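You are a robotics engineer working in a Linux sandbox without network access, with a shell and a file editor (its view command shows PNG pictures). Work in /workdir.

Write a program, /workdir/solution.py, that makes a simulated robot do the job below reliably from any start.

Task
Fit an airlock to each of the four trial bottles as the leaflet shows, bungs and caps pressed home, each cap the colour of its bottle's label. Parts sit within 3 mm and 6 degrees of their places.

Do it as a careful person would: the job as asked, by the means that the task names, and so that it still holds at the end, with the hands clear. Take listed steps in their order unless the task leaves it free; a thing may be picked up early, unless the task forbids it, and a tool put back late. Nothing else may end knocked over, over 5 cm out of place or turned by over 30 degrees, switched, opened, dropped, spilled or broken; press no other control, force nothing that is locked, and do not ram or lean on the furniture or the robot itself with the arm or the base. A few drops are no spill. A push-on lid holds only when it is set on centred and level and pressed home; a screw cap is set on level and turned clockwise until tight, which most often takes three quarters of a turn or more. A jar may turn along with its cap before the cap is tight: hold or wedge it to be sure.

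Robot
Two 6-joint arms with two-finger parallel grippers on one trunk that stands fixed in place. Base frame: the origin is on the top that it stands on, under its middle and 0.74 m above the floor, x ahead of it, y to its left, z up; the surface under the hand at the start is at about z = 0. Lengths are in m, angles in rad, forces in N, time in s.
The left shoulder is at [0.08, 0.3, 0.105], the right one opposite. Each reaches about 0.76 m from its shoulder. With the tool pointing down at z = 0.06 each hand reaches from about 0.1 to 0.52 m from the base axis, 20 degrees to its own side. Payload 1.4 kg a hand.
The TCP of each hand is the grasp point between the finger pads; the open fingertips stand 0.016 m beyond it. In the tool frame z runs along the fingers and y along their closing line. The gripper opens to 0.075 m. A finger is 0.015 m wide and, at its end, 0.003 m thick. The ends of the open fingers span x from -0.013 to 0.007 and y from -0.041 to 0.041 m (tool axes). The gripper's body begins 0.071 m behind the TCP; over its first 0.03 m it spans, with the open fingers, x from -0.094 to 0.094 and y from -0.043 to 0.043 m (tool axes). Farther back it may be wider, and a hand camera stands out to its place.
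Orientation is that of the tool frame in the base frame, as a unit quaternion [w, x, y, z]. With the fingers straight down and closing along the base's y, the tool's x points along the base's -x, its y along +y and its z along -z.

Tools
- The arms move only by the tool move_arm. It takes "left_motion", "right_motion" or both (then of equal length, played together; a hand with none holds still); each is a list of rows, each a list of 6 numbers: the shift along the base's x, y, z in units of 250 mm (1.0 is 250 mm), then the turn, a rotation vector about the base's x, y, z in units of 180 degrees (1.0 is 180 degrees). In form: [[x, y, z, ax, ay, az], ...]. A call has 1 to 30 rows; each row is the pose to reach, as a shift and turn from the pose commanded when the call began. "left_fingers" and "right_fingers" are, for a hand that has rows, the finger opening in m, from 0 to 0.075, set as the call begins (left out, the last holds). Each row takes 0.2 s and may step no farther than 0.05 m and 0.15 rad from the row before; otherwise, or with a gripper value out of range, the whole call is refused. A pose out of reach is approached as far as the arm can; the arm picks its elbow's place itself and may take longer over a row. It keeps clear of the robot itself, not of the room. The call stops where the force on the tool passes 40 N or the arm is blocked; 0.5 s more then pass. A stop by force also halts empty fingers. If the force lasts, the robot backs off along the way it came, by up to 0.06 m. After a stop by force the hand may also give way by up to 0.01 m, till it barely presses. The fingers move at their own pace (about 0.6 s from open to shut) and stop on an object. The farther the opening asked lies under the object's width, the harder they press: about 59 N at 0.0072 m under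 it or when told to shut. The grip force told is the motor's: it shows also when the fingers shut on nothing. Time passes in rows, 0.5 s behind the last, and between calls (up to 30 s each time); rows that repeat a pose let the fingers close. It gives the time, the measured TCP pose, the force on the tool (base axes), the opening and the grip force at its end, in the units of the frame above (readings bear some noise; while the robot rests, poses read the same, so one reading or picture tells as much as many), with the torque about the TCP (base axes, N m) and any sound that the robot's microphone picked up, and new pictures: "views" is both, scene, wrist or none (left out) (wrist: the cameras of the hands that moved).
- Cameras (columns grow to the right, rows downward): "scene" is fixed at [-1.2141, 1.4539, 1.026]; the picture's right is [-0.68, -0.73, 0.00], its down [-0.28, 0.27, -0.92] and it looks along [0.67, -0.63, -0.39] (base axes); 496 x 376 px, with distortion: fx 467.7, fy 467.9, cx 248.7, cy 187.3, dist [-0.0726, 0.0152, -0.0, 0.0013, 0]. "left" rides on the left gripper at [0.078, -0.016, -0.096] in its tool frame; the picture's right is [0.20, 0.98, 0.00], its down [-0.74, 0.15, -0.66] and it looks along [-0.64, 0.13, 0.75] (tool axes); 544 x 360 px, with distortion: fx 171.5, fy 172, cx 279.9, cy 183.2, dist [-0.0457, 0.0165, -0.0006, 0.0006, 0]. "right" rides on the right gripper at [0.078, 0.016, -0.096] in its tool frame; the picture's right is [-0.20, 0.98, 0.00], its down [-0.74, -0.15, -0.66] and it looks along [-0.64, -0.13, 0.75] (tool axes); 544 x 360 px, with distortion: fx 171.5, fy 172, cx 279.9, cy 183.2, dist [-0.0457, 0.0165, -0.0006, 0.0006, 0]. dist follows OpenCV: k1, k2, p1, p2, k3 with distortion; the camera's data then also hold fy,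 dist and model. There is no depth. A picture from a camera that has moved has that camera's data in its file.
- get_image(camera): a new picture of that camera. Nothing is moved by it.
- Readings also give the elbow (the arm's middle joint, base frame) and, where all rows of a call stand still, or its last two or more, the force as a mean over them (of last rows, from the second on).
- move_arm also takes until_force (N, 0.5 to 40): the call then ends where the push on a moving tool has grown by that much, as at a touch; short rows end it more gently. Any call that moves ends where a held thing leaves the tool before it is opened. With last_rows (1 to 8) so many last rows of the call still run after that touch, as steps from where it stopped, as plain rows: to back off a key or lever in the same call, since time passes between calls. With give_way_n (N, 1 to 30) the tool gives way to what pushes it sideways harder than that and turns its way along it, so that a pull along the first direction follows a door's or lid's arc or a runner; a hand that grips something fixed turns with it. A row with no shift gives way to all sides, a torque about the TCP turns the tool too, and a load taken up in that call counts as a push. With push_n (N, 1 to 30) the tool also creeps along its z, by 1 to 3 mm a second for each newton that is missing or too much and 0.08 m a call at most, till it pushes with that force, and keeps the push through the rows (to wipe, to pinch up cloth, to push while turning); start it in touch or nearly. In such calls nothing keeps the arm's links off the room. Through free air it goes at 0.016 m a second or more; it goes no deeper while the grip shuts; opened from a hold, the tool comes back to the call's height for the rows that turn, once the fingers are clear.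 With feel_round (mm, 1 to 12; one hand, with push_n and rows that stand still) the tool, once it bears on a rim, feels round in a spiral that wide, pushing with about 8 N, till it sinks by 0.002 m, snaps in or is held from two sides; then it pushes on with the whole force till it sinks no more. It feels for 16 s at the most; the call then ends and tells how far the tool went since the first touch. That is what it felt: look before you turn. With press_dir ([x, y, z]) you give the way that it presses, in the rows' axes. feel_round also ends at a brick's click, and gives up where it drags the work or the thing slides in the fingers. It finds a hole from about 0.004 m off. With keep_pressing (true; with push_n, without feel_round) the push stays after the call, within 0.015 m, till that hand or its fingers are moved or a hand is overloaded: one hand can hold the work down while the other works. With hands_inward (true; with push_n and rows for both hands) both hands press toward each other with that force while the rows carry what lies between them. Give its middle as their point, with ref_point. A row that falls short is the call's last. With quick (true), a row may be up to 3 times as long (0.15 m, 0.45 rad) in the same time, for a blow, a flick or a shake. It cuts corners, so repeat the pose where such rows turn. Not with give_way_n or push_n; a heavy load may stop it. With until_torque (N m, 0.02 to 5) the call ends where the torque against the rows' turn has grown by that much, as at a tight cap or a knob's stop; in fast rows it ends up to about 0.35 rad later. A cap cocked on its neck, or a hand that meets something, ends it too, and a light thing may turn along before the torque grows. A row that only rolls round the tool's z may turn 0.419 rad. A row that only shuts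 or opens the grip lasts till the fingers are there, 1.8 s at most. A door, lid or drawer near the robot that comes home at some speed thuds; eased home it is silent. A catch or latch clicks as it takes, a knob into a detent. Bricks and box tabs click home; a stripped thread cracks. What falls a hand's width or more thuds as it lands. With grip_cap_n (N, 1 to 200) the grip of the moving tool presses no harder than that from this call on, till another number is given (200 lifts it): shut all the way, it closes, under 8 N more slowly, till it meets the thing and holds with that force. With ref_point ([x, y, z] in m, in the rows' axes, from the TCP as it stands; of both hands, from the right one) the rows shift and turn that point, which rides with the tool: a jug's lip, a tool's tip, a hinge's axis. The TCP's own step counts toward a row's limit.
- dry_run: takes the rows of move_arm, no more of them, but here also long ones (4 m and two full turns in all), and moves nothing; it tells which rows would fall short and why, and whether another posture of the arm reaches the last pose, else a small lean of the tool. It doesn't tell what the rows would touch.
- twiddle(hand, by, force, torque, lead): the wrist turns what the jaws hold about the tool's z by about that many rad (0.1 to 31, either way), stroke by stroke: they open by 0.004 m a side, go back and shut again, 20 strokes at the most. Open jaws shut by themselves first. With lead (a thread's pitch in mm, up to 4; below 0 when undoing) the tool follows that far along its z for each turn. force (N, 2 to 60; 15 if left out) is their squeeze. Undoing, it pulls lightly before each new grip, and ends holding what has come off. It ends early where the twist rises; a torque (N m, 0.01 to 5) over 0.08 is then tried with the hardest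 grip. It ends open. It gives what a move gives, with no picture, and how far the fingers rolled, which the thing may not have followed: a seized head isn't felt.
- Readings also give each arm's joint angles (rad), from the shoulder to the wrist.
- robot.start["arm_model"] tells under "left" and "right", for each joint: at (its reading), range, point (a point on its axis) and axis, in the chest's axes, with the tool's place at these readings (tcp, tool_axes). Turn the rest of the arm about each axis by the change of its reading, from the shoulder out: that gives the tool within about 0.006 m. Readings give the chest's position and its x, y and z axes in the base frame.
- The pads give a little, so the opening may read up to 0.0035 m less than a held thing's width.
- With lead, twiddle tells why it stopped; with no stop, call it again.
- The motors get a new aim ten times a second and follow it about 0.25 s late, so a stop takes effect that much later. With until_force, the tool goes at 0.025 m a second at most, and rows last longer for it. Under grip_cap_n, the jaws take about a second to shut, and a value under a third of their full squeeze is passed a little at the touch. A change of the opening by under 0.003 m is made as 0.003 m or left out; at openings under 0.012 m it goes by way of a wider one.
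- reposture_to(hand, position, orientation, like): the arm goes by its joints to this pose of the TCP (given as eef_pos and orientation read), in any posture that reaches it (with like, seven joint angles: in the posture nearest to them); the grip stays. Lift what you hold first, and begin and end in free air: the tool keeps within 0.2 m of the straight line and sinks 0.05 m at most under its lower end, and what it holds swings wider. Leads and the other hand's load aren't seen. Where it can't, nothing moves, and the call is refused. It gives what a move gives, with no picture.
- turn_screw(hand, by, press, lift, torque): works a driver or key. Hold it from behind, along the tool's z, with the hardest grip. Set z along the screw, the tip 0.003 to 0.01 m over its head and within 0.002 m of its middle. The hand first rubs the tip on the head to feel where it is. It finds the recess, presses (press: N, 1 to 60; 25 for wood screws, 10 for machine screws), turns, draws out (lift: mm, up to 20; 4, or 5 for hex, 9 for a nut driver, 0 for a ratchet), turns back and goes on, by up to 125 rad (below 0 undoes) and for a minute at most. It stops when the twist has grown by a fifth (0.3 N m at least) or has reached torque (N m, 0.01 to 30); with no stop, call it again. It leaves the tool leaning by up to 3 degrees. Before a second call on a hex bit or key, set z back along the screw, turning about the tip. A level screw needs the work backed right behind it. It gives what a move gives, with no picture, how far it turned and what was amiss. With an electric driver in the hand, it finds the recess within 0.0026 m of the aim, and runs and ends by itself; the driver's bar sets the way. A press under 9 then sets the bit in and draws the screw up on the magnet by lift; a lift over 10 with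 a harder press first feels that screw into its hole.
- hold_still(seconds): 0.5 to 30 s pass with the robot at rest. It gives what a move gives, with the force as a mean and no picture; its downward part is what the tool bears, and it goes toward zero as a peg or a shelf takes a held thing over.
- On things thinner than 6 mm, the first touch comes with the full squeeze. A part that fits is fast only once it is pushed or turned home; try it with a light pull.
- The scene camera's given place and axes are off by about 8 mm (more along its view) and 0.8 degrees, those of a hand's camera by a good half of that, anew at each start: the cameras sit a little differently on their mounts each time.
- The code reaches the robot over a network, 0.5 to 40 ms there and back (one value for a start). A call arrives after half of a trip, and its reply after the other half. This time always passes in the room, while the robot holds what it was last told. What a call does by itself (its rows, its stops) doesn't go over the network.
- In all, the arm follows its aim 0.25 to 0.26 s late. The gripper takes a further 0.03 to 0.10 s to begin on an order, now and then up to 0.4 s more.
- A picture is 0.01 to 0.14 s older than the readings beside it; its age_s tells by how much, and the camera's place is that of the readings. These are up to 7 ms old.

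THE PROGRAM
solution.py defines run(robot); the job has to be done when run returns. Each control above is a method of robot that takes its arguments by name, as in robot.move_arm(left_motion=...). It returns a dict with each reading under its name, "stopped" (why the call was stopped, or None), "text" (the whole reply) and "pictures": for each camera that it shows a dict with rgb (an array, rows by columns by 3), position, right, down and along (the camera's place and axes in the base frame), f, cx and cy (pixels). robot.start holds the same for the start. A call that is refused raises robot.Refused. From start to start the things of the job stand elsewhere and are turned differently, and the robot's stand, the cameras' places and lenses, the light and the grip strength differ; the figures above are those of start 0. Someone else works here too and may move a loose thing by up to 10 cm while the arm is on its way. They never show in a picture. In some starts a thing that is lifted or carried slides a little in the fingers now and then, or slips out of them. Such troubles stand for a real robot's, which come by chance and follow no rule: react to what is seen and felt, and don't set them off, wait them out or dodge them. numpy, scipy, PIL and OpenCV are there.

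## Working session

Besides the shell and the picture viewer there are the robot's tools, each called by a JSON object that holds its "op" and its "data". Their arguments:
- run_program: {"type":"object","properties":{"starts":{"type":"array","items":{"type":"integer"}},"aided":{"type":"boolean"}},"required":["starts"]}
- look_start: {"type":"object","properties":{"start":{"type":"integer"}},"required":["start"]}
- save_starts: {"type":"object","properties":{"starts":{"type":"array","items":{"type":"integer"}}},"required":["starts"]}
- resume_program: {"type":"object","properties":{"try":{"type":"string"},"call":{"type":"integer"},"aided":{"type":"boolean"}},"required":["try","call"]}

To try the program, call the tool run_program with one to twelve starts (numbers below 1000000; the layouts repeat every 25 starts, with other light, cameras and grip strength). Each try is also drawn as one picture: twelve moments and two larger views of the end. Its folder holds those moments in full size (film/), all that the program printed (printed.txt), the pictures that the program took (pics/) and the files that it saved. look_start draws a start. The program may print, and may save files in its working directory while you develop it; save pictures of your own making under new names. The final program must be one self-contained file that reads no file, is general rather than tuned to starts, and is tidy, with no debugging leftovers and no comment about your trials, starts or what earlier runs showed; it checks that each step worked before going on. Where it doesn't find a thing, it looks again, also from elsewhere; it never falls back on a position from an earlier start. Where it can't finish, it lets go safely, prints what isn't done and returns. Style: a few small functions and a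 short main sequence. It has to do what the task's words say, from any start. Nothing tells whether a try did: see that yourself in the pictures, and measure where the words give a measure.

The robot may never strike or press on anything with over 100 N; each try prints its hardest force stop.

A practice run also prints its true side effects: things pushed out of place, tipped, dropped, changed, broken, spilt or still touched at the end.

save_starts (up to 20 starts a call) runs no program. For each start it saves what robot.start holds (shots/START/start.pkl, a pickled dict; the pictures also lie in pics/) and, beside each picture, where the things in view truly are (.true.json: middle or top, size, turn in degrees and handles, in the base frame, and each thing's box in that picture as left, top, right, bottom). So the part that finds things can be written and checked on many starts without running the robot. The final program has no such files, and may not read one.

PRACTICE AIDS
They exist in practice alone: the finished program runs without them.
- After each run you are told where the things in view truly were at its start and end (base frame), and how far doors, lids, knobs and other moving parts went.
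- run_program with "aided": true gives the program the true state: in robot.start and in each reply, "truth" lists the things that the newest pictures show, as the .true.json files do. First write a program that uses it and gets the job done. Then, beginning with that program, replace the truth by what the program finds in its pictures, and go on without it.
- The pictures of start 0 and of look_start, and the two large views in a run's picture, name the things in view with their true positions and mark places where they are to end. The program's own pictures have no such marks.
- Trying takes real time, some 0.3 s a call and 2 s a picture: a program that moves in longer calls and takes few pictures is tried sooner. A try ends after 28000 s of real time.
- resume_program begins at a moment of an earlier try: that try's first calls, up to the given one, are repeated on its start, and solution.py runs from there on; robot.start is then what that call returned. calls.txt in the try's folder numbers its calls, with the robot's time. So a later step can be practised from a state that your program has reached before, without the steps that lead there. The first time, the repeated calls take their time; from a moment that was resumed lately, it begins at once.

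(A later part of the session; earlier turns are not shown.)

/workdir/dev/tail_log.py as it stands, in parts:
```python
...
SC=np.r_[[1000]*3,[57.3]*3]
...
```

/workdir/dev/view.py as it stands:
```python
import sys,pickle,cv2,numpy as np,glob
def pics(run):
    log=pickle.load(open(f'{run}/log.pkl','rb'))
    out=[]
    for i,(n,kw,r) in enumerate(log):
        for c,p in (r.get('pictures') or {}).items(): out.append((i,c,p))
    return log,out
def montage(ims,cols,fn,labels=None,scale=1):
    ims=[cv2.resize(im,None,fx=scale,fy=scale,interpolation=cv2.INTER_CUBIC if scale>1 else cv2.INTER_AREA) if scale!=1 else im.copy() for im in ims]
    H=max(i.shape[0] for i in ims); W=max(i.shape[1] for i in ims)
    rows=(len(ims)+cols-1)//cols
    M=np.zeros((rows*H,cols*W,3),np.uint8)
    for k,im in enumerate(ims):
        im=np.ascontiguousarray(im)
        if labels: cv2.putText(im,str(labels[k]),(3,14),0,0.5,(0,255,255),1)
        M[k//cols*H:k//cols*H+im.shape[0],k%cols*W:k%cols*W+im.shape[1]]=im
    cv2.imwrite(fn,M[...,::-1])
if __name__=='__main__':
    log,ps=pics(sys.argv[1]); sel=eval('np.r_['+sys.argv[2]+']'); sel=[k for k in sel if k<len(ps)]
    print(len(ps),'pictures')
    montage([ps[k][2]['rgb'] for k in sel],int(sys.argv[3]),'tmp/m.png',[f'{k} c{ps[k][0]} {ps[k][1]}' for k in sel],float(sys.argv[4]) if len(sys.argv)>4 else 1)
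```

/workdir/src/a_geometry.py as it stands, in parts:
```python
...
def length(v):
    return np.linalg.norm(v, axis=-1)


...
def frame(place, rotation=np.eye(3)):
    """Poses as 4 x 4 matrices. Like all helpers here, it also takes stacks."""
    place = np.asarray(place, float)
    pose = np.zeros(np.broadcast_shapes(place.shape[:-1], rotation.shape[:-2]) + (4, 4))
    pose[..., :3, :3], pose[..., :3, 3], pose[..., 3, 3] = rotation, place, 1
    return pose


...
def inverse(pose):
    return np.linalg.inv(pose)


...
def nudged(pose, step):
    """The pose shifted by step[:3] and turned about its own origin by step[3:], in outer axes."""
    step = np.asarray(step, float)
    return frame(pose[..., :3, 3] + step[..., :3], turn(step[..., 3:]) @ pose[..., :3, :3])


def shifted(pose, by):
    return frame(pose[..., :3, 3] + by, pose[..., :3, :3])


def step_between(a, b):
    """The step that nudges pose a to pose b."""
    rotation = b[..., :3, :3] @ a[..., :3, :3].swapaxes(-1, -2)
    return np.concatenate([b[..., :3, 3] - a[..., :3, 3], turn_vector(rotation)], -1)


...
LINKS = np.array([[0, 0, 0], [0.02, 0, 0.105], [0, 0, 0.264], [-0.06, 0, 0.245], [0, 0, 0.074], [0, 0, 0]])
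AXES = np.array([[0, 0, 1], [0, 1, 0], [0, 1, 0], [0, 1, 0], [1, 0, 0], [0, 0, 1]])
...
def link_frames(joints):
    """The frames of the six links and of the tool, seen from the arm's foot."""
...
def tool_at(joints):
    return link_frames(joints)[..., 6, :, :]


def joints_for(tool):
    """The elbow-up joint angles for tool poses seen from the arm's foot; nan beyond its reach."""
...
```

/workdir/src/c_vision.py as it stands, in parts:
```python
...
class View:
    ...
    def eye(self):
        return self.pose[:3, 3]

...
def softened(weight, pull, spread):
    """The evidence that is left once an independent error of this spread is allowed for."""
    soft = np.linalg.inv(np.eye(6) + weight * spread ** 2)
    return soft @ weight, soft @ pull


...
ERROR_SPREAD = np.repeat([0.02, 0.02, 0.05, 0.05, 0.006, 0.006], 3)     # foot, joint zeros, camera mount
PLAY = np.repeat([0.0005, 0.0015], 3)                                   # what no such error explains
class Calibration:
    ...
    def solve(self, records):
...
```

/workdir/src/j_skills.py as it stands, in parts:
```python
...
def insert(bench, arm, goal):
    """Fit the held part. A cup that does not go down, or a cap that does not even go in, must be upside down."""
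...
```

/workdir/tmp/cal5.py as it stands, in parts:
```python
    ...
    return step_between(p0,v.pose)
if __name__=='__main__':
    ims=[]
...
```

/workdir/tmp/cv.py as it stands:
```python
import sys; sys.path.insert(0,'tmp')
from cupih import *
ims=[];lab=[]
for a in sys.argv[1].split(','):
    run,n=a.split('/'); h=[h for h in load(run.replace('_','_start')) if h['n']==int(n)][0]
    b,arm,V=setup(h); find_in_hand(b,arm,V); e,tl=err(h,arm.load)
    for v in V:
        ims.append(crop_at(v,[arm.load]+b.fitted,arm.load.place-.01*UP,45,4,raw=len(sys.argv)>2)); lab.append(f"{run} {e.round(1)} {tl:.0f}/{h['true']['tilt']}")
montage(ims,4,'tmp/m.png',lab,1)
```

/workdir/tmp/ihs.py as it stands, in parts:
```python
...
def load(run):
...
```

```bash
cd /workdir && cat > tmp/cal9.py <<'E'
import sys; sys.path.insert(0,'dev')
from lib import *
from scipy.optimize import least_squares
from multiprocessing import Pool
def jac(q):
    F=link_frames(q); ax=(F[...,:6,:3,:3]@AXES[...,None])[...,0]
    return np.concatenate([np.cross(ax,F[...,6:,:3,3]-F[...,:6,:3,3]),ax],-1).swapaxes(-1,-2)
def corr(q,c,lam,wr):
    J=jac(q)*np.r_[1,1,1,wr,wr,wr][:,None]
    return (J.swapaxes(-1,-2)@np.linalg.solve(J@J.swapaxes(-1,-2)+lam**2*np.eye(6),np.broadcast_to(np.r_[c,0,0,0][:,None],J.shape[:-1]+(1,))))[...,0]
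def cam(x,q,foot,mount,mode):
    e=x[:6].copy(); c=e[:3].copy(); d=x[6:12]; lam,wr=mode[1:]
    if mode[0]=='a': e[:3]=0; t=q+d+corr(q,c,lam,wr)
    elif mode[0]=='c': e[:3]=0; t=q+d+corr(q+d,c,lam,wr)
    elif mode[0]=='b':
        e[:3]=0; t=q+d
        for _ in range(4): t=q+d+corr(t,c,lam,wr)
    else: t=q+d
    return nudged(foot,e)@tool_at(t)@nudged(mount,x[12:18])
def job(a):
    f,side,mode=a; out,M=pickle.load(open(f,'rb'))
    n,read,pose,w,p=map(np.array,zip(*out[side])); foot,mount,err,af,o=M[side]; q=joints_for(read)
    W=np.array([softened(a,b,PLAY)[0] for a,b in zip(w,p)]); W=(W+W.swapaxes(1,2))/2; L=np.linalg.cholesky(W+1e-3*np.eye(6)).swapaxes(1,2)
    good=np.sqrt(np.linalg.inv(w+100*np.eye(6))[:,[0,1,2],[0,1,2]].max(1))<.0015; ft=frame(af-o)
    def res(x):
        r=(L@step_between(pose,cam(x,q,ft,mount,mode))[...,None])[good,:,0]; c=(r**2).sum(1,keepdims=True)
        return np.r_[(r*np.sqrt(12*np.log1p(c/12)/(c+1e-9))).ravel(),x/ERROR_SPREAD]
    s=least_squares(res,np.r_[0,0,0,err[3:]],x_scale=.01); d=step_between(pose,cam(s.x,q,ft,mount,mode))[good,:3]*1000
    return '%.1f/%.0f'%(2*s.cost/good.sum(),length(d).max())
if __name__=='__main__':
    A=[(f'cache/free_029_start{s[:3]}.pkl',{'l':'left','r':'right'}[s[3]]) for s in '107l 107r 106l 106r 111l 121r 122r 113l 122l'.split()]
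    for mode in eval(sys.argv[1]): print(mode,*Pool(2).map(job,[a+(mode,) for a in A]))
E
python3 tmp/cal9.py "[('0',0,1)]+[(m,l,w) for m in 'abc' for l,w in ((.001,1),(.02,1),(.05,1),(.03,.3))]"
```

```text
('0', 0, 1) 14.2/13 12.3/9 10.6/7 9.6/6 9.4/6 12.2/11 11.8/8 6.3/4 7.4/4
('a', 0.001, 1) 14.0/11 11.9/9 9.1/8 8.7/5 8.9/5 11.5/14 11.4/8 6.0/5 7.4/4
('a', 0.02, 1) 13.5/10 11.9/9 8.9/7 8.7/5 8.9/4 10.9/11 11.4/8 5.9/5 7.4/4
('a', 0.05, 1) 14.9/12 12.4/9 9.2/6 10.1/7 11.1/6 11.0/8 11.7/8 7.0/4 7.3/4
('a', 0.03, 0.3) 13.8/10 11.9/9 9.2/6 9.8/5 9.4/5 10.8/9 11.4/8 6.5/5 7.3/4
('b', 0.001, 1) 15.2/19 12.3/9 11.8/8 10.4/8 10.6/6 13.3/10 12.4/8 6.9/4 7.4/4
('b', 0.02, 1) 14.9/15 12.3/9 11.6/6 10.0/6 10.4/4 12.0/9 12.3/8 6.8/4 7.4/4
('b', 0.05, 1) 15.3/10 12.8/9 11.4/5 10.7/7 12.0/5 11.4/7 12.5/9 7.4/4 7.4/4
('b', 0.03, 0.3) 15.3/11 12.3/9 11.5/5 10.7/6 10.5/4 11.2/8 12.2/8 7.3/4 7.4/4
('c', 0.001, 1) 15.7/12 12.5/9 10.1/8 9.2/5 9.6/6 12.3/14 11.7/8 6.3/5 7.4/4
('c', 0.02, 1) 15.1/10 12.5/9 10.0/6 9.2/4 9.4/5 11.7/11 11.7/8 6.2/4 7.4/4
('c', 0.05, 1) 15.7/11 12.9/9 10.5/6 10.4/6 11.3/5 11.5/7 12.0/8 7.0/4 7.4/4
('c', 0.03, 0.3) 15.3/10 12.4/9 10.2/5 10.1/5 9.8/5 11.4/9 11.7/8 6.6/5 7.3/4
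```

```bash
cd /workdir && cat src/h_grasps.py; cat tmp/ihs.py | head -40
```

```text
# ---------------------------------------------------------------------------- choosing grasps

YAWS = np.radians(np.arange(-180, 180, 10))
PITCHES = np.radians([*range(-140, -60, 10), *range(-60, 60, 5), *range(60, 141, 10)])
LIFT, ROOM = 0.04, 0.006
FINGERTIP = np.array([[0.007, 0, 0.013], [-0.006, 0, 0.013]])


def grasps(kind):
    """Tool poses in the part's frame, by grip, hold and yaw about its axis, and how good each hold is."""
    pitch, depth = (a.ravel() for a in np.meshgrid(PITCHES, [0.003, 0.007, 0.01]))
    pinch = np.c_[np.full_like(depth, -0.001), 0 * depth, depth]
    down = np.c_[np.sin(pitch), 0 * pitch, np.cos(pitch)]
    height = kind.grips[:, :1] + dot(FINGERTIP[:, None] - pinch, down).max(0)
    poses = frame(height[..., None, None] * UP, hand_rotation(YAWS, pitch[:, None])) @ frame(-pinch)[:, None]
    liking = (1 - (depth / 0.014) ** 3) * (1 - 0.2 * np.abs(np.abs(pitch) - 0.5))
    return poses, liking * 0.85 ** np.arange(len(kind.grips))[:, None]


def comfort(arm, tools, radius, scene, force=0):
    """From 0 to 1: how far the arm is from its limits and from other things, at each pose and above it."""
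    joints = arm.model.joints(shifted(tools[..., None, :, :], np.linspace(0, LIFT, 3)[:, None] * UP))
    ease = arm.readiness(joints).min(-1) * ramp(np.abs(tools[..., 2, 1]), 0.8, 0)
    able = ease > 0
    if able.any():
        pressing = arm.bent(joints[able, 0], tools[able, :3, 3], force)
        centres, radii = arm.balls(arm.model.links(joints[able]), 2 * (radius + ROOM))
        gaps = scene.gaps(centres, radii)
        room = ramp((gaps / np.clip(0.5 * radii, 0.002, 0.012)).min((1, 2)), 0.2, 1.2) * (0.7 + 10 * gaps.mean((1, 2)))
        room *= ramp(arm.own_room(joints[able], 2 * (radius + ROOM)).min(1), 0.002, 0.018)
        ease[able] *= room * ramp(joint_slack(pressing), -0.1, 0.08)
    return ease


class Stop:
    """A pose for a part, with the comfort of each arm's grasps there."""

    def __init__(self, bench, part, pose, force=0, without=None):
        self.part, self.pose, (self.grasps, self.liking) = part, pose, grasps(part.kind)
        scene = Scene(bench.things(part, without))
        self.ease = np.array([[comfort(arm, tools, radius, scene, force)
                               for tools, radius in zip(pose @ self.grasps, part.kind.grips[:, 1])]
                              for arm in bench.arms])


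class Move:
    """The best way for either arm to bring a part from one stop to another."""

    def __init__(self, bench, start, end):
        merits = np.sqrt(start.ease.max(-1) * end.ease.max(-1)) * start.liking
        side, grip, hold = np.unravel_index(merits.argmax(), merits.shape)
        self.merit, self.arm, self.part, self.goal = merits.max(), bench.arms[side], start.part, end.pose
        self.grasp = start.grasps[grip, hold, start.ease[side, grip, hold].argmax()]
        self.radius = start.part.kind.grips[grip, 1]


def best_of(moves):
    return max(moves, key=lambda move: move.merit)


def spare_poses(bench, part, away_from=None):
    """Ways to lay the part down, or to stand it up, at a few roomy and level spots near it."""
    spots = np.mgrid[-0.25:0.13:0.015, -0.48:0.46:0.015, 0:1].reshape(3, -1).T
    spots[:, 2], level = ground_height(spots), turn(YAWS[::4, None] * UP)[:, 0]
    spots = spots[np.ptp(ground_height(spots[:, None] + (part.kind.half_length + 0.015) * level), axis=1) == 0]
    scene, chosen = Scene([thing for thing in bench.things(part) if thing not in (MAT, TABLE)]), []
    merit = 2 * scene.gaps(spots, part.kind.half_length + 0.02) + scene.gaps(spots + 0.09 * UP, 0.06)
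    merit -= 0.05 * length(spots - part.place) + (length(spots - away_from.place) < 0.18 if away_from else 0)
    for _ in range(3):
        chosen.append(spots[merit.argmax()])
        merit[length(spots - chosen[-1]) < 0.1] = -1
    if part.kind is BODY:
        axes = level
    elif part.axis[2] < -0.5:
        axes = np.vstack([level, UP, -UP])
    else:
        axes = UP[None] if part.kind is CAP else np.vstack([level, UP])
    return resting(part.kind, frame_along(np.array(chosen)[:, None], axes).reshape(-1, 4, 4))


def detour(bench, part, end=None, away_from=None):
    """The best move to a spare pose, such that the part can go on from there to the end."""
    start, moves = Stop(bench, part, part.pose), []
    for stop in (Stop(bench, part, pose) for pose in spare_poses(bench, part, away_from)):
        moves.append(Move(bench, start, stop))
        moves[-1].merit *= 0.05 + 0.7 * (Move(bench, stop, end).merit if end else 0)
    return best_of(moves)


def clearing(bench, part):
    """Moves that take a neighbour away from the part, rated by how much easier that makes it to get at."""
    for neighbour in [other for other in bench.loose if 0 < length(other.place - part.place) < 0.15]:
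        move = detour(bench, neighbour, away_from=part)
        move.merit *= 0.1 + Stop(bench, part, part.pose, without=neighbour).ease.max()
        yield move


def plan(bench, parts, goal):
    """Move one of the parts to the goal; failing that, to where it is easier to take, or clear its neighbour."""
    end = Stop(bench, parts[0], goal, parts[0].kind.push)
    move = best_of(Move(bench, Stop(bench, part, part.pose), end) for part in parts)
    if move.merit < 0.35:
        move = best_of([move] + [detour(bench, part, end) for part in parts])
    if move.merit < 0.02:
        move = best_of([move, *clearing(bench, move.part)])
    if not move.merit:
        raise Trouble("neither hand can get at the part")
    return move
import sys; sys.path.insert(0,'tmp')
from ih import *
from multiprocessing import Pool
def load(run):
    fn=f'cache/ih_{run}.pkl'
    if not os.path.exists(fn):
        H=[h for h in hand_cases(f'runs/{run}') if len(h['views'])==2 and h['true'] and (h['n']<400 or 'start116' not in run)]
        for h in H: h['views']=[{**v.__dict__,'image':None} for v in h['views']]
        pickle.dump(H,open(fn,'wb'))
    H=pickle.load(open(fn,'rb'))
    for h in H:
        V=[]
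        for d in h['views']: v=View.__new__(View); v.__dict__=d; v.image=cv2.GaussianBlur(v.rgb.astype(np.float32),(0,0),.7); V.append(v)
        h['views']=V
    return H
def one(run):
    cv2.setNumThreads(1); out=[]
    for h in load(run):
        b,arm,V=setup(h); find_in_hand(b,arm,V); e,tl=err(h,arm.load); out.append((run[-3:],h['n'],h['kind'],e,tl,h['true']['tilt']))
    return out
def stats(runs,show=2.2):
    R=sum(Pool(2).map(one,runs),[])
    for k in KINDS:
        E=np.array([r[3] for r in R if r[2]==k]); T=np.array([r[4]-r[5] for r in R if r[2]==k])
        if len(E): print(' ',k,len(E),'mean',E.mean(0).round(1),'rms xy %.2f z %.2f tilt %.2f'%(np.sqrt((E[:,:2]**2).sum(1).mean()),np.sqrt((E[:,2]**2).mean()),np.sqrt((T**2).mean())),*[f'{r[0]}/{r[1]}:{length(r[3][:2]):.1f}' for r in R if r[2]==k and length(r[3][:2])>show])
if __name__=='__main__':
    runs=[os.path.basename(r) for p in sys.argv[1].split(',') for r in sorted(glob.glob(f'runs/{p}'))]
    for s in sys.argv[2:] or ['']:
        exec(s,lib.__dict__); print(s); stats(runs)
```

```bash
cd /workdir && cat tmp/ih.py | head -30; cat > tmp/stray.py <<'E'
import sys; sys.path.insert(0,'dev')
from lib import *
R=[]
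for r in sorted(glob.glob('runs/029*')+glob.glob('runs/028*')):
    for h in pickle.load(open(r+'/hands.pkl','rb')):
        p=(h['tool']@h['new'])[:3,3]; T=[t for t in h['truth'] if t['name'].endswith(h['kind'])]
        if not T: continue
        e=min((np.array(t['centre'])-h['origin']-p for t in T),key=length)*1000; q=h['views'][0][1]
        R.append((r[5:8]+r[-4:],h['n'],h['kind'],h['side'][0],q,e))
A=np.array([[abs(r[4][4]),length(r[5][:2])] for r in R])
for lo,hi in((0,.3),(.3,.6),(.6,.8),(.8,1),(1,1.2),(1.2,2)):
    m=(A[:,0]>=lo)&(A[:,0]<hi); print(lo,m.sum(),np.percentile(A[m,1],[50,90,100]) if m.any() else '')
for r in R:
    if length(r[5][:2])>3.5: print(*r)
E
python3 tmp/stray.py
```

```text
import os; os.environ['OMP_NUM_THREADS']=os.environ['OPENBLAS_NUM_THREADS']='1'
import sys; sys.path.insert(0,'dev')
from lib import *
import lib
class FA(Arm):
    def __init__(s,h):
        s.T=h['tool']; s.opening=h['opening']; s.load=Part(KINDS[h['kind']],s.T@h['old'],h['colour']); s.grip=h['old'].copy()
        class M: mount=h['mount'] if 'mount' in h else inverse(s.T)@[v for v in h['views'] if v.cam==h['side']][0].pose
        s.model=M
    tool=property(lambda s:s.T)
def setup(h):
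    arm=FA(h); b=Bench.__new__(Bench); b.fixtures=list(FURNITURE); b.loose=[]; b.fitted=[]
    for t in h['truth']:
        for k in (BUNG,BODY,CAP):
            for n in NECKS:
                if t['name'].endswith(k.name) and length(np.array(t['centre'])-h['origin']-n-k.seat*UP)<.003: b.fitted.append(Part(k,frame(n+k.seat*UP),k.name))
    if 'fitted' in h: b.fitted=[Part(KINDS[k],p,k) for k,p in h['fitted']]
    V=sorted(h['views'],key=lambda v:v.cam!=h['side'])
    for v in V:
        if not hasattr(v,'pose0'):
            v.pose0=v.pose; arm.blank_out(v)
            if v.cam!=h['side']:
                o=FA(h); o.T=v.pose@inverse(frame([.078,.016 if v.cam=='right' else -.016,-.096],np.array([[-.2,.98,0],[-.74,-.15,-.66],[-.64,-.13,.75]] if v.cam=='right' else [[.2,.98,0],[-.74,.15,-.66],[-.64,.13,.75]]).T)); o.opening=.045; o.blank_out(v)
        v.pose=v.pose0
    return b,arm,V
def err(h,part):
    return (part.place+h['origin']-h['true']['centre'])*1000,np.degrees(np.arccos(part.axis[2].clip(-1,1)))
if __name__=='__main__':
  for run in sys.argv[1].split(','):
    for h in hand_cases(glob.glob(f'runs/{run}*')[0]):
0 140 [1.15 1.81 3.62]
0.3 154 [1.19 2.12 9.4 ]
0.6 59 [1.37 2.43 4.1 ]
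0.8 50 [1.69 2.75 5.4 ]
1 32 [2.35 4.98 6.2 ]
1.2 17 [ 2.42  3.99 15.97]
028t111 265 body l [-1.37 -0.4   2.73 -0.99 -1.01  0.29] [0.31 3.53 0.05]
028t118 180 body l [-1.06  0.61  0.66  1.09  0.23  0.28] [ 0.13  3.61 -1.9 ]
028t120 405 cup r [1.36 0.54 1.02 0.4  0.97 0.28] [ 3.73  0.34 -0.28]
028t122 281 body r [ 1.35  0.41  1.9  -1.    0.99 -0.23] [ 1.44 -5.21 -0.9 ]
028t122 286 body r [ 1.37  0.53  1.77 -1.16  1.16 -0.41] [ 1.68 -5.97 -1.02]
029t106 412 cup l [-0.64 -0.27  1.5   1.32 -0.4  -0.5 ] [-9.14 -2.17  5.17]
029t106 417 cup l [-0.25 -0.33  1.55  1.28  0.46  0.46] [-6.86  4.9   5.73]
029t106 428 cup l [-0.25 -0.31  1.53  1.3   0.47  0.44] [-4.67  4.71  2.99]
029t107 68 bung l [-0.95  0.4   1.01  1.22  0.42  0.74] [2.27 2.77 1.8 ]
029t107 91 bung l [-1.03  0.17  1.31  1.25 -0.4  -0.96] [-1.46  3.48  2.53]
029t107 229 body l [-1.35  0.15  1.46  1.36 -0.73  1.64] [ 2.44  3.3  -0.58]
029t107 257 body l [-1.29 -0.69  2.58 -0.43 -1.09 -0.  ] [ 3.08  4.05 -2.02]
029t107 332 body l [-1.35 -0.54  2.46  0.84 -1.33  1.83] [-13.44   8.62   0.58]
029t113 198 body l [-1.4   0.16  1.75  1.13 -1.19  1.57] [ 4.25  2.95 -1.41]
029t119 233 body l [-1.37  0.26  1.79  0.93 -1.38  1.79] [4.37 1.82 0.17]
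029t122 279 body r [ 1.39  0.54  1.74 -1.15  1.19 -0.42] [ 1.29 -5.   -1.11]
029t122 292 body r [ 1.37  0.55  1.74 -1.11  1.16 -0.39] [-0.55 -4.01 -0.54]
```

```bash
cd /workdir && awk '{n=substr($1,2)+0} n>=395 && n<=450' runs/029_start106/trace.txt | cut -c1-170; python3 tmp/cv.py 029_106/412,029_106/417,029_106/428
```

```text
c400 t756   close True 0.69 err [ 2.5 -3.6  0. ] tilt 0.1/0 true [-137. -114.   28.]
c404 t764   grab w 20.6 g 13
c408 t772   view right 0.78 [   6.3 -117.7   95. ] dq 2.7
c412 t780   hand 2 0.84/0.78 [-3.4  0.7  7.2  1.2] err [ 9.   0.9 -3.7] tilt 2.2/3 true [-63. 119. 272.]
c414 t785   view right 0.91 [ -70.2 -113.9   87.7] dq 1.1
c417 t787   hand 2 0.48/0.47 [ 0.9 -0.2 -1.1 -0.1] err [ 6.9 -5.7 -5.4] tilt 4.8/3 true [-67. 127. 276.]
c424 t801   slide False [ 3.3 -1.2 24.9]/3 [ 13.3 -10.4  16.2]/4
c426 t804   view right 0.96 [ -65.7 -112.5   87. ] dq 0.0
c428 t804   hand 2 0.51/0.64 [ 0.2  0.2 -4.8  1.1] err [ 5.4 -4.6 -2.5] tilt 4.8/9 true [-69. 127. 275.]
c435 t818   slide False [ 1.5 -0.8 22.5]/2 [11.  -7.2 13.9]/3
c442 t829   slide True [ 0.2 -1.8 13.6]/-0 [ 0.5 -0.5  0.6]/2
c447 t837   home [-0.4 -0.7 -0.8] [-60.7 119.9 219.7] err [ 0.9 -1.8 -3. ] tilt 0.3/6 true [-62. 121. 222.]
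```

View /workdir/tmp/m.png

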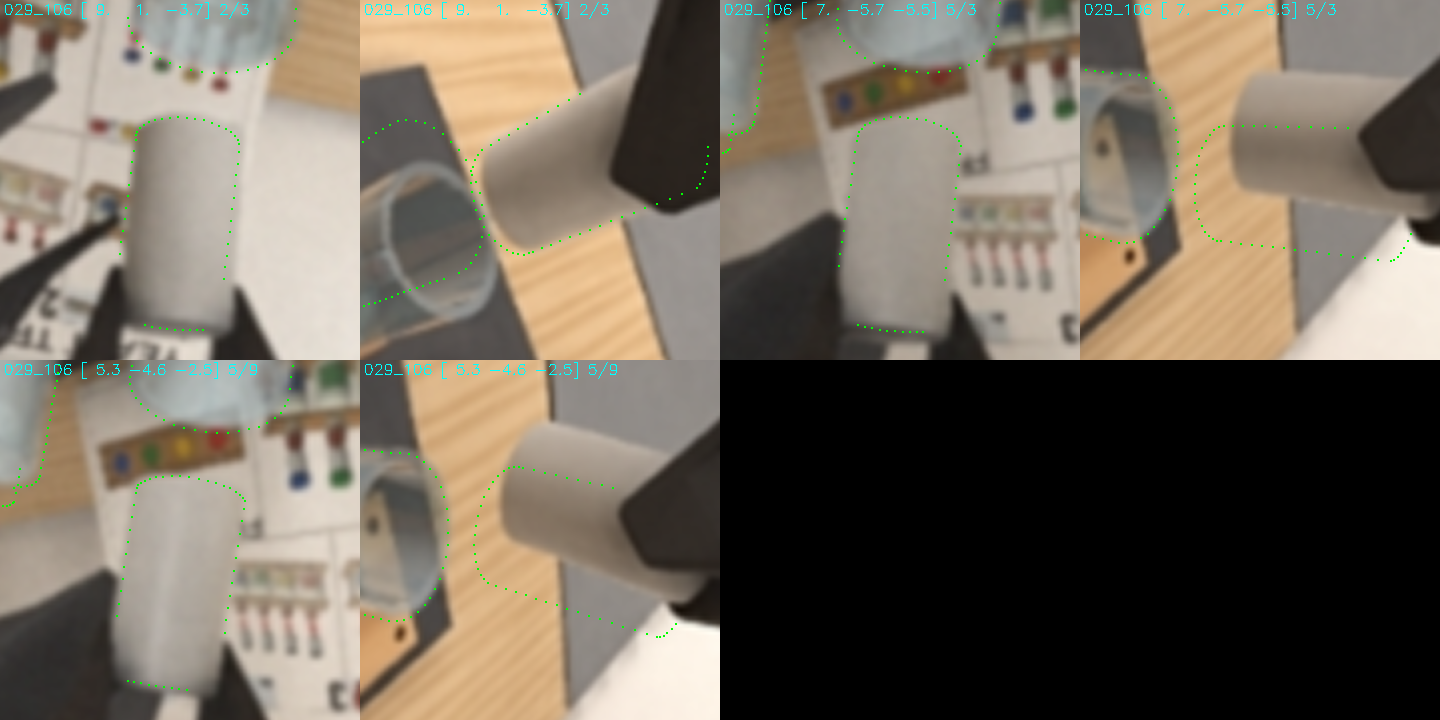

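```bash
cd /workdir && cat > tmp/cal10.py <<'E'
import sys; sys.path.insert(0,'tmp')
from cal9 import *
np.set_printoptions(precision=1)
s=sys.argv[1]; side={'l':'left','r':'right'}[s[3]]; out,M=pickle.load(open(f'cache/free_029_start{s[:3]}.pkl','rb'))
n,read,pose,w,p=map(np.array,zip(*out[side])); foot,mount,err,af,o=M[side]; q=joints_for(read)
good=np.sqrt(np.linalg.inv(w+100*np.eye(6))[:,[0,1,2],[0,1,2]].max(1))<.001; ft=frame(af-o)
T=inverse(ft)@pose@inverse(nudged(mount,err[12:])); e=joints_for(T)-q
Tm=inverse(ft)@nudged(foot,err[:6])@tool_at(q+err[6:12]); em=joints_for(Tm)-q
for i in np.argsort(q[:,0]):
    if good[i]: print('%3d'%n[i],*['%5.1f'%x for x in q[i]],'|',*['%5.1f'%x for x in e[i]*57.3],'|',*['%5.1f'%x for x in (e-em)[i]*57.3],'|',*['%5.1f'%x for x in step_between(read[i],T[i])*SC])
E
python3 tmp/cal10.py 107l | awk 'NR%4!=0'
```

```text
742  -1.4   0.1   1.9   1.3  -0.6  -0.4 |   4.1   3.1  -0.8   2.9  -4.3   3.4 |   0.3  -0.5   0.6   0.1  -0.3  -0.1 |  24.4  17.9   4.0   7.7  -1.7   0.3
741  -1.4   0.1   1.9   1.3  -0.6  -0.4 |   4.1   3.1  -0.8   2.9  -4.3   3.4 |   0.3  -0.5   0.6   0.1  -0.3  -0.1 |  24.4  18.0   3.9   7.7  -1.7   0.3
229  -1.3   0.2   1.5   1.4  -0.7   1.6 |   3.4   2.9  -0.5   2.3  -2.7   4.0 |   0.3   0.5  -0.7   0.8  -0.2   0.2 |  22.4  11.0  -7.8   8.0  -1.1   0.9
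332  -1.3  -0.5   2.5   0.8  -1.3   1.8 |   3.2  -1.1   2.3  -5.3  -1.1  11.6 |  -3.6   1.9  -4.7  18.9  -1.8 -15.9 |   8.0   4.7  -1.1   7.4  -0.3   1.1
812  -1.2  -0.9   2.6   0.8  -0.0   1.3 |   7.8   8.8  -1.7   1.3   2.8   5.9 |  -1.6   2.9  -2.0   0.3   0.9  -2.0 |  14.8  11.7 -17.0   7.8   3.1   1.3
620  -1.1  -0.7   2.6   0.8  -0.7  -1.0 |   6.7   3.2   1.2  -1.9   0.4   7.5 |  -0.1  -1.4   0.5   1.5   0.3  -0.2 |  14.1  22.9 -14.2   7.4   1.3   1.2
 91  -1.0   0.2   1.3   1.3  -0.4  -1.0 |   3.1   4.4  -3.2   5.3  -1.0   2.8 |   0.9   0.5  -1.3   1.2   1.1   1.0 |  15.5  20.0 -15.6   7.4   2.5   1.0
738  -1.0  -0.8   2.6   0.7  -0.6  -0.8 |   7.1   4.4   1.1  -2.0   1.4   6.9 |   0.9  -1.2   0.7   0.6   0.8   0.8 |  13.4  22.0 -17.9   7.0   2.3   1.5
 21  -1.0  -0.4   1.9   1.4  -0.3  -0.8 |   4.9   3.5  -0.3   2.8  -1.7   4.5 |   0.9  -0.3   0.0   0.4   0.6   0.8 |  12.8  21.8  -8.7   7.3   2.1   1.0
685  -1.0  -0.9   2.3   1.1  -0.0  -0.3 |   7.8   3.7   1.4   2.2   1.4   6.3 |   0.6  -0.6   0.6   0.1   0.5   0.4 |  11.7  20.1 -20.6   7.0   2.7   1.7
 68  -0.9   0.4   1.0   1.2   0.4   0.7 |   1.6   6.0  -6.3   8.8  -2.5   1.3 |   0.0   0.5  -1.0   1.1  -0.3   0.2 |  11.5  17.7 -23.2   8.1   2.6   1.5
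782  -0.9  -0.6   2.2   1.2   0.4   1.2 |   3.6   5.1  -1.3   4.8  -2.6   3.1 |  -0.6  -0.6   0.0   0.2  -0.6  -0.8 |  10.2  20.0 -13.9   7.8   2.2   1.5
375  -0.8  -0.6   2.0   0.6   0.1  -1.3 |   3.0   4.5  -0.2   3.3   0.7   1.4 |   0.2   0.3  -0.2   0.2   0.4   0.2 |  19.7   1.7 -35.0   6.1   4.4   1.8
366  -0.8  -0.6   2.0   0.6   0.1  -1.3 |   3.0   4.5  -0.3   3.4   0.7   1.5 |   0.1   0.3  -0.3   0.3   0.4   0.2 |  19.4   1.8 -35.0   6.2   4.4   1.8
713  -0.8  -0.8   2.2   1.2   0.4   1.4 |   4.3   5.1  -0.5   4.6  -1.8   4.2 |  -0.9  -0.4  -0.2   0.5  -0.5  -0.7 |   7.6  18.4 -16.6   7.5   3.1   1.3
816  -0.8  -0.7   2.2   1.2   0.5   1.3 |   2.9   4.7  -0.5   4.2  -2.6   3.1 |  -1.1  -1.1   0.2   0.3  -0.8  -0.8 |   5.0  18.0 -15.5   7.3   3.1   1.1
116  -0.6  -0.0   1.5   1.3   0.5   1.1 |   0.9   5.3  -3.6   6.0  -2.8   0.5 |   0.1   0.1  -0.3   0.3  -0.2   0.1 |   4.9  12.9 -16.4   6.6   4.6   1.3
646  -0.6  -0.7   2.1   1.3   0.5   1.0 |   2.0   4.7   0.1   3.0  -2.4   1.5 |  -0.2  -0.6   0.4  -0.2  -0.2  -0.4 |   2.6  13.4 -16.5   6.0   4.7   1.5
509  -0.4   0.3   1.0   1.3   1.0  -0.4 |  -0.2   7.7  -9.6   9.7  -3.2  -0.2 |  -0.2   1.1  -2.5   1.6  -0.5  -0.0 |   9.8  -1.0 -18.3   5.9   6.0   1.2
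650  -0.4   0.0   1.7   0.9   0.2   0.7 |   0.0   6.8  -6.4   7.3  -2.8  -0.4 |   0.0   0.9  -1.8   1.6  -0.1   0.0 |   3.4   7.4 -15.8   5.0   6.2   1.6
613  -0.4   0.1   1.8   0.7   0.3   0.8 |   0.0   6.8  -6.4   7.2  -2.8  -0.5 |  -0.0   0.6  -1.4   1.4  -0.1  -0.1 |   3.9   7.3 -17.8   4.9   6.3   1.8
677  -0.3   0.1   1.7   0.8   0.3   0.6 |  -0.3   6.8  -6.4   7.1  -2.8  -0.9 |  -0.1   0.8  -1.6   1.4  -0.1  -0.2 |   2.8   5.1 -16.4   4.4   6.6   1.8
706  -0.3   0.1   1.6   0.9   0.4   0.9 |  -0.2   6.8  -6.8   7.4  -3.0  -1.0 |   0.0   0.8  -1.6   1.4  -0.2  -0.3 |   2.5   6.2 -16.2   4.6   6.7   1.8
397  -0.3   0.1   1.5   1.0   1.1  -0.5 |  -0.6   6.1  -5.8   6.8  -3.1  -0.7 |  -0.2   0.4  -1.0   0.7  -0.3  -0.1 |  12.1  -3.9 -16.4   4.7   6.6   1.2
 10  -0.3  -0.1   1.8   0.8   0.3   0.3 |  -0.2   5.9  -3.9   4.8  -2.5  -0.6 |   0.3   0.3  -0.3   0.1   0.3   0.3 |   3.6   4.9 -20.0   3.6   6.3   1.7
821  -0.2   0.3   1.4   1.1   0.5   1.1 |   0.4   8.4 -10.0  10.0  -2.6  -0.3 |   1.0   2.3  -3.7   3.3   0.2   0.8 |   3.4   9.8 -13.7   4.3   7.9   1.3
775  -0.1   0.4   1.3   1.2   0.5   0.9 |  -0.9   7.1  -8.9   8.5  -3.1  -1.8 |  -0.1   0.7  -1.5   1.1  -0.3  -0.3 |  -0.4   2.0 -11.3   3.8   7.1   1.3
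426  -0.1   0.2   1.5   1.3   1.1  -0.0 |  -1.4   5.4  -5.2   4.5  -2.9  -3.2 |  -0.3   0.1  -0.6   0.1  -0.1  -0.5 |   8.9  -5.8  -9.3   3.5   7.2   0.4
320  -0.0   0.2   1.8   1.3  -0.2  -1.4 |  -0.7   5.8  -5.7   6.0  -2.2  -1.2 |   0.6  -0.4   0.4  -0.6   0.1   0.9 |   1.5   3.3  -0.3   2.7   5.8  -0.1
845  -0.0   0.5   1.3   1.2   0.6   0.4 |  -1.2   6.9  -9.3   8.7  -3.0  -2.2 |  -0.1   0.4  -1.2   1.1  -0.2  -0.4 |  -0.1  -1.9  -8.4   2.9   7.5   1.2
730   0.0  -0.5   2.2   0.8   0.2   1.7 |  -2.6   5.7  -1.9   2.4  -3.8  -2.6 |  -0.4  -0.1  -0.1   0.1  -0.2  -0.3 |   2.3  -2.3 -22.2   1.6   6.7   1.7
303   0.0   0.2   1.6   1.4   1.2   0.3 |  -1.9   4.8  -4.8   2.9  -2.3  -4.5 |  -0.3  -0.2  -0.1  -0.6   0.1  -0.4 |   8.2  -6.7  -4.9   2.4   7.0  -0.2
293   0.0   0.2   1.6   1.4   1.2   0.3 |  -1.8   4.9  -4.9   3.0  -2.3  -4.4 |  -0.3  -0.1  -0.2  -0.5   0.1  -0.4 |   8.3  -6.8  -4.9   2.4   7.1  -0.2
702   0.1  -0.1   1.8   0.8   0.1   0.4 |  -1.9   5.6  -4.4   5.4  -3.3  -2.3 |  -0.2   0.2  -0.5   0.6  -0.0  -0.2 |  -1.0  -4.1 -15.5   1.4   7.0   1.7
162   0.1  -0.4   2.1   1.2   0.7  -1.7 |  -3.2   4.6  -1.6   1.1  -3.0  -4.6 |  -0.6  -0.4   0.3  -0.6  -0.1  -0.7 |   6.6  -6.7 -15.9   2.0   7.2   0.8
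179   0.1   0.4   1.4   1.2   0.6   1.5 |  -1.5   6.2  -7.6   7.3  -3.0  -2.9 |  -0.0   0.3  -0.9   0.7  -0.3  -0.5 |  -1.9  -2.6 -11.0   2.1   7.6   1.3
801   0.2   0.3   1.4   1.4   0.5   1.6 |  -2.4   5.7  -6.4   6.4  -2.6  -3.4 |  -0.2   0.6  -1.3   0.9  -0.0  -0.3 |  -2.1  -8.2  -9.5   0.8   7.7   0.9
560   0.3  -0.3   1.7   1.3   1.1  -0.1 |  -3.8   2.4   0.2  -2.0  -3.7  -7.9 |   0.1   0.2  -0.5   0.5   0.0  -0.1 |   8.4  -9.0 -11.0   0.1   7.8   1.0
 82   0.3  -0.5   2.3   1.1   0.6   1.3 |  -5.0   4.7  -0.6  -0.6  -3.2  -6.1 |  -0.7  -0.5   1.0  -1.1  -0.2  -0.7 |  -2.2  -9.1 -13.5   0.5   6.9   0.9
732   0.5   0.0   1.8   0.9   0.4   1.4 |  -3.2   4.2  -3.1   4.6  -3.0  -4.0 |   0.1   0.2  -0.3   0.3   0.3  -0.1 |   0.7 -14.1 -17.2  -2.4   6.7   1.5
 59   0.6  -0.5   2.4   0.8   0.4   0.7 |  -4.8   4.6  -0.7   0.9  -3.8  -5.9 |   0.6  -0.0   0.4  -0.2   0.5  -0.0 |  -0.1 -13.3 -16.4  -2.6   6.6   1.8
803   0.6   0.5   1.2   1.3   0.5   1.4 |  -2.6   4.5  -5.3   6.3  -2.1  -3.8 |   0.2   0.5  -0.8   0.8   0.3   0.0 |  -0.4 -16.8  -9.5  -2.7   6.9   0.9
847   0.9  -0.2   2.2   1.4   0.5   1.1 |  -6.9   2.2  -0.2   1.4  -0.1  -7.7 |  -0.3  -0.2   0.6  -0.2   0.1   0.1 |   4.6 -23.2   0.8  -4.3   5.8  -0.3
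708   1.0   0.0   2.1   1.4   0.5   1.0 |  -5.6   2.4  -1.3   3.0   0.5  -5.8 |   0.2  -0.0   0.1   0.3  -0.2   0.6 |   7.3 -20.3   7.0  -4.8   5.3  -0.8
```

```bash
cd /workdir && cat > tmp/stray2.py <<'E'
import sys; sys.path.insert(0,'dev')
from lib import *
def steady(j):
    leans=np.cumsum(j[...,1:4],-1); return (LINKS[1,0]+np.sin(leans)@LINKS[2:5,2]+np.cos(leans)@LINKS[2:5,0])*np.cos(j[...,4])
R=[]
for r in sorted(glob.glob('runs/029*')+glob.glob('runs/028*')):
    for h in pickle.load(open(r+'/hands.pkl','rb')):
        p=(h['tool']@h['new'])[:3,3]; T=[t for t in h['truth'] if t['name'].endswith(h['kind'])]
        if not T or len(h['views'])<2: continue
        e=min((np.array(t['centre'])-h['origin']-p for t in T),key=length)*1000; q=h['views'][0][1]; w=h['views'][1][1]
        R.append((r[5:8]+r[-4:],h['n'],h['kind'],h['side'][0],q,e,steady(q),steady(w),w))
A=np.array([[r[6],r[7],length(r[5][:2])] for r in R])
for c in (0,1):
  for lo,hi in((0,.06),(.06,.09),(.09,.12),(.12,.16),(.16,.22),(.22,2)):
    m=(A[:,c]>=lo)&(A[:,c]<hi); print(c,lo,m.sum(),np.percentile(A[m,2],[50,90,100]) if m.any() else '')
for r in R:
    if r[0]=='029t106' and r[2]=='cup': print(*r)
E
python3 tmp/stray2.py
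```

```text
0 0 10 [ 2.48  4.74 15.97]
0 0.06 13 [2.31 4.33 5.09]
0 0.09 18 [2.3  3.44 5.17]
0 0.12 40 [1.57 2.75 3.23]
0 0.16 91 [1.34 2.64 9.4 ]
0 0.22 280 [1.16 2.12 5.4 ]
1 0 43 [1.13 2.   3.62]
1 0.06 46 [1.2  2.48 6.2 ]
1 0.09 62 [1.26 2.62 5.4 ]
1 0.12 87 [1.32 2.42 4.1 ]
1 0.16 104 [1.08 2.26 4.74]
1 0.22 110 [ 1.43  2.69 15.97]
029t106 306 cup r [ 0.57 -0.02  1.23  1.35 -0.65 -0.83] [ 0.48  0.49 -0.4 ] 0.20963193838353078 0.2475660429134168 [-0.78 -0.21  1.65  0.97  0.06 -1.57]
029t106 339 cup r [ 0.76  0.24  0.93  1.37 -0.63 -0.8 ] [ 0.45  0.94 -0.26] 0.26430896496881184 0.18474785190966456 [-0.63 -0.47  1.91  0.97  0.07 -1.82]
029t106 375 cup r [1.18 0.43 0.67 1.28 0.44 0.51] [ 0.88  0.38 -0.47] 0.3355186300986413 0.06277306215062675 [ 0.23 -0.73  2.43  0.66  1.13 -1.56]
029t106 412 cup l [-0.64 -0.27  1.5   1.32 -0.4  -0.5 ] [-9.14 -2.17  5.17] 0.18495544578397127 0.28914050175542083 [ 0.71  0.76  0.63  1.12 -0.92  1.02]
029t106 417 cup l [-0.25 -0.33  1.55  1.28  0.46  0.46] [-6.86  4.9   5.73] 0.16758664778344184 0.3521852960540683 [ 0.81  0.25  1.27  0.64 -0.43  1.07]
029t106 428 cup l [-0.25 -0.31  1.53  1.3   0.47  0.44] [-4.67  4.71  2.99] 0.17020915756647537 0.35222080757440866 [ 0.81  0.25  1.27  0.64 -0.43  1.07]
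```

```bash
cd /workdir && cat > tmp/cal11.py <<'E'
import sys; sys.path.insert(0,'tmp')
from cal9 import *
import cal9
np.set_printoptions(precision=1)
def ik(T):
    q=joints_for(T); return q
def cam(x,read,foot,mount,mode):
    q=joints_for(read); e=x[:6].copy(); c=e[:3].copy(); d=x[6:12]
    if mode[0]=='2':
        t=joints_for(shifted(read,c)); bad=np.isnan(t).any(-1); t[bad]=q[bad]; T=tool_at(t+d); T[bad]=shifted(T[bad],c); e[:3]=0
        return nudged(foot,e)@T@nudged(mount,x[12:18])
    if mode[0]=='l':   # linearised pose error
        tw=(jac(q)@d); return nudged(foot,e)@nudged(read,tw)@nudged(mount,x[12:18])
    return cal9.cam(x,q,foot,mount,mode)
def job(a):
    s,mode,show=a; side={'l':'left','r':'right'}[s[3]]; out,M=pickle.load(open(f'cache/free_029_start{s[:3]}.pkl','rb'))
    n,read,pose,w,p=map(np.array,zip(*out[side])); foot,mount,err,af,o=M[side]
    W=np.array([softened(a,b,PLAY)[0] for a,b in zip(w,p)]); W=(W+W.swapaxes(1,2))/2; L=np.linalg.cholesky(W+1e-3*np.eye(6)).swapaxes(1,2)
    good=np.sqrt(np.linalg.inv(w+100*np.eye(6))[:,[0,1,2],[0,1,2]].max(1))<.0015; ft=frame(af-o)
    def res(x):
        r=(L@step_between(pose,cam(x,read,ft,mount,mode))[...,None])[good,:,0]; c=(r**2).sum(1,keepdims=True)
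        return np.r_[(r*np.sqrt(12*np.log1p(c/12)/(c+1e-9))).ravel(),x/ERROR_SPREAD]
    s=least_squares(res,np.r_[0,0,0,err[3:]],x_scale=.01); d=step_between(cam(s.x,read,ft,mount,mode)@inverse(mount),pose@inverse(mount))*SC
    return f'{mode} {2*s.cost/good.sum():.1f} '+' '.join(f'{k}:{d[list(n).index(k),:3]}' for k in show)
if __name__=='__main__':
    print(*Pool(2).map(job,[(sys.argv[1],m,eval(sys.argv[2])) for m in eval(sys.argv[3])]),sep='\n')
E
python3 tmp/cal11.py 107l 332,471,620,744,738,777 "[('0',0,1),('2',),('l',)]+[(m,l,w) for m in 'abc' for l,w in ((.001,1),(.02,1),(.05,1),(.02,.2))]"
```

```text
('0', 0, 1) 14.2 332:[-13.4   5.2   2.9] 471:[-7.3  3.9 -1.9] 620:[-5.3  3.1 -1. ] 744:[-5.9  2.1 -0.1] 738:[-3.2  3.4 -1.7] 777:[-1.3 -2.8 -2.9]
('2',) 14.1 332:[-14.    5.9   9. ] 471:[-8.5  2.4  1.6] 620:[-3.5  4.7  1.5] 744:[-1.8  2.9  1.2] 738:[-1.9  5.4  0.4] 777:[ 0.1 -1.9 -0.7]
('l',) 14.0 332:[-12.5   5.1   2.3] 471:[-7.   3.7 -1.7] 620:[-4.8  3.2 -0.9] 744:[-5.7  1.6  0.1] 738:[-2.9  3.6 -1.6] 777:[-1.  -2.4 -2.5]
('a', 0.001, 1) 14.0 332:[-10.7   1.3  -8.9] 471:[-8.4  5.1 -3.1] 620:[-5.2  1.8 -1.2] 744:[-3.7  1.  -0.6] 738:[-3.2  2.4 -1.6] 777:[ 0.4 -1.  -2.5]
('a', 0.02, 1) 13.5 332:[-4.2  6.  -2.8] 471:[-7.  3. -3.] 620:[-4.1  2.2 -1.3] 744:[-2.7  1.1 -0.7] 738:[-2.2  2.7 -1.7] 777:[ 0.4 -1.1 -2.7]
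('a', 0.05, 1) 14.9 332:[5.  9.1 0.4] 471:[-3.2 -2.4 -2.8] 620:[-0.5  3.2 -2.3] 744:[ 0.8  1.3 -0.9] 738:[ 0.9  3.8 -2.6] 777:[ 0.4 -1.1 -3.6]
('a', 0.02, 0.2) 13.8 332:[-7.   6.2 -0.8] 471:[-7.1  3.3 -2.5] 620:[-4.   2.  -1.1] 744:[-2.7  0.8 -0.6] 738:[-2.1  2.6 -1.6] 777:[ 0.2 -1.3 -2.7]
('b', 0.001, 1) 15.2 332:[-13.8   6.5  10.8] 471:[-7.2  2.1  0.9] 620:[-3.9  5.4  1. ] 744:[-4.1  3.7  1.5] 738:[-2.1  5.8 -0.3] 777:[-1.1 -3.8 -1.3]
('b', 0.02, 1) 14.9 332:[-8.8  7.3  9.8] 471:[-6.8  1.1  0.4] 620:[-3.1  5.3  0.8] 744:[-3.5  4.   1.4] 738:[-1.5  5.7 -0.4] 777:[-0.9 -3.4 -1.6]
('b', 0.05, 1) 15.3 332:[4.  8.2 3.4] 471:[-4.7 -2.3 -1.1] 620:[-0.4  5.6 -0.8] 744:[-1.   4.2  0.8] 738:[ 0.8  6.  -1.7] 777:[-0.9 -3.7 -2.6]
('b', 0.02, 0.2) 15.6 332:[-9.4  6.7  7.7] 471:[-6.8  1.1  0.2] 620:[-3.2  5.1  0.6] 744:[-3.7  3.6  1.3] 738:[-1.5  5.5 -0.5] 777:[-1.1 -3.7 -1.7]
('c', 0.001, 1) 15.7 332:[ -9.8  -0.2 -17.7] 471:[-7.2  5.9 -5.6] 620:[-7.1  0.8 -4. ] 744:[-7.5  0.8 -2. ] 738:[-4.7  0.9 -4.2] 777:[-0.9 -2.3 -4.2]
('c', 0.02, 1) 15.1 332:[-3.   6.2 -5.9] 471:[-6.3  4.2 -5.3] 620:[-5.7  1.3 -3.9] 744:[-6.2  0.9 -2. ] 738:[-3.5  1.4 -4.1] 777:[-0.9 -2.3 -4.4]
('c', 0.05, 1) 15.7 332:[5.4 9.  0.2] 471:[-3.4 -0.6 -4.8] 620:[-0.9  3.2 -4.3] 744:[-1.5  1.5 -2.2] 738:[ 0.6  3.3 -4.5] 777:[-0.9 -2.5 -5.2]
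('c', 0.02, 0.2) 15.6 332:[-6.2  6.3 -3.1] 471:[-6.4  4.3 -4.9] 620:[-5.5  1.3 -3.7] 744:[-6.   0.7 -2. ] 738:[-3.4  1.5 -4. ] 777:[-1.1 -2.6 -4.4]
```

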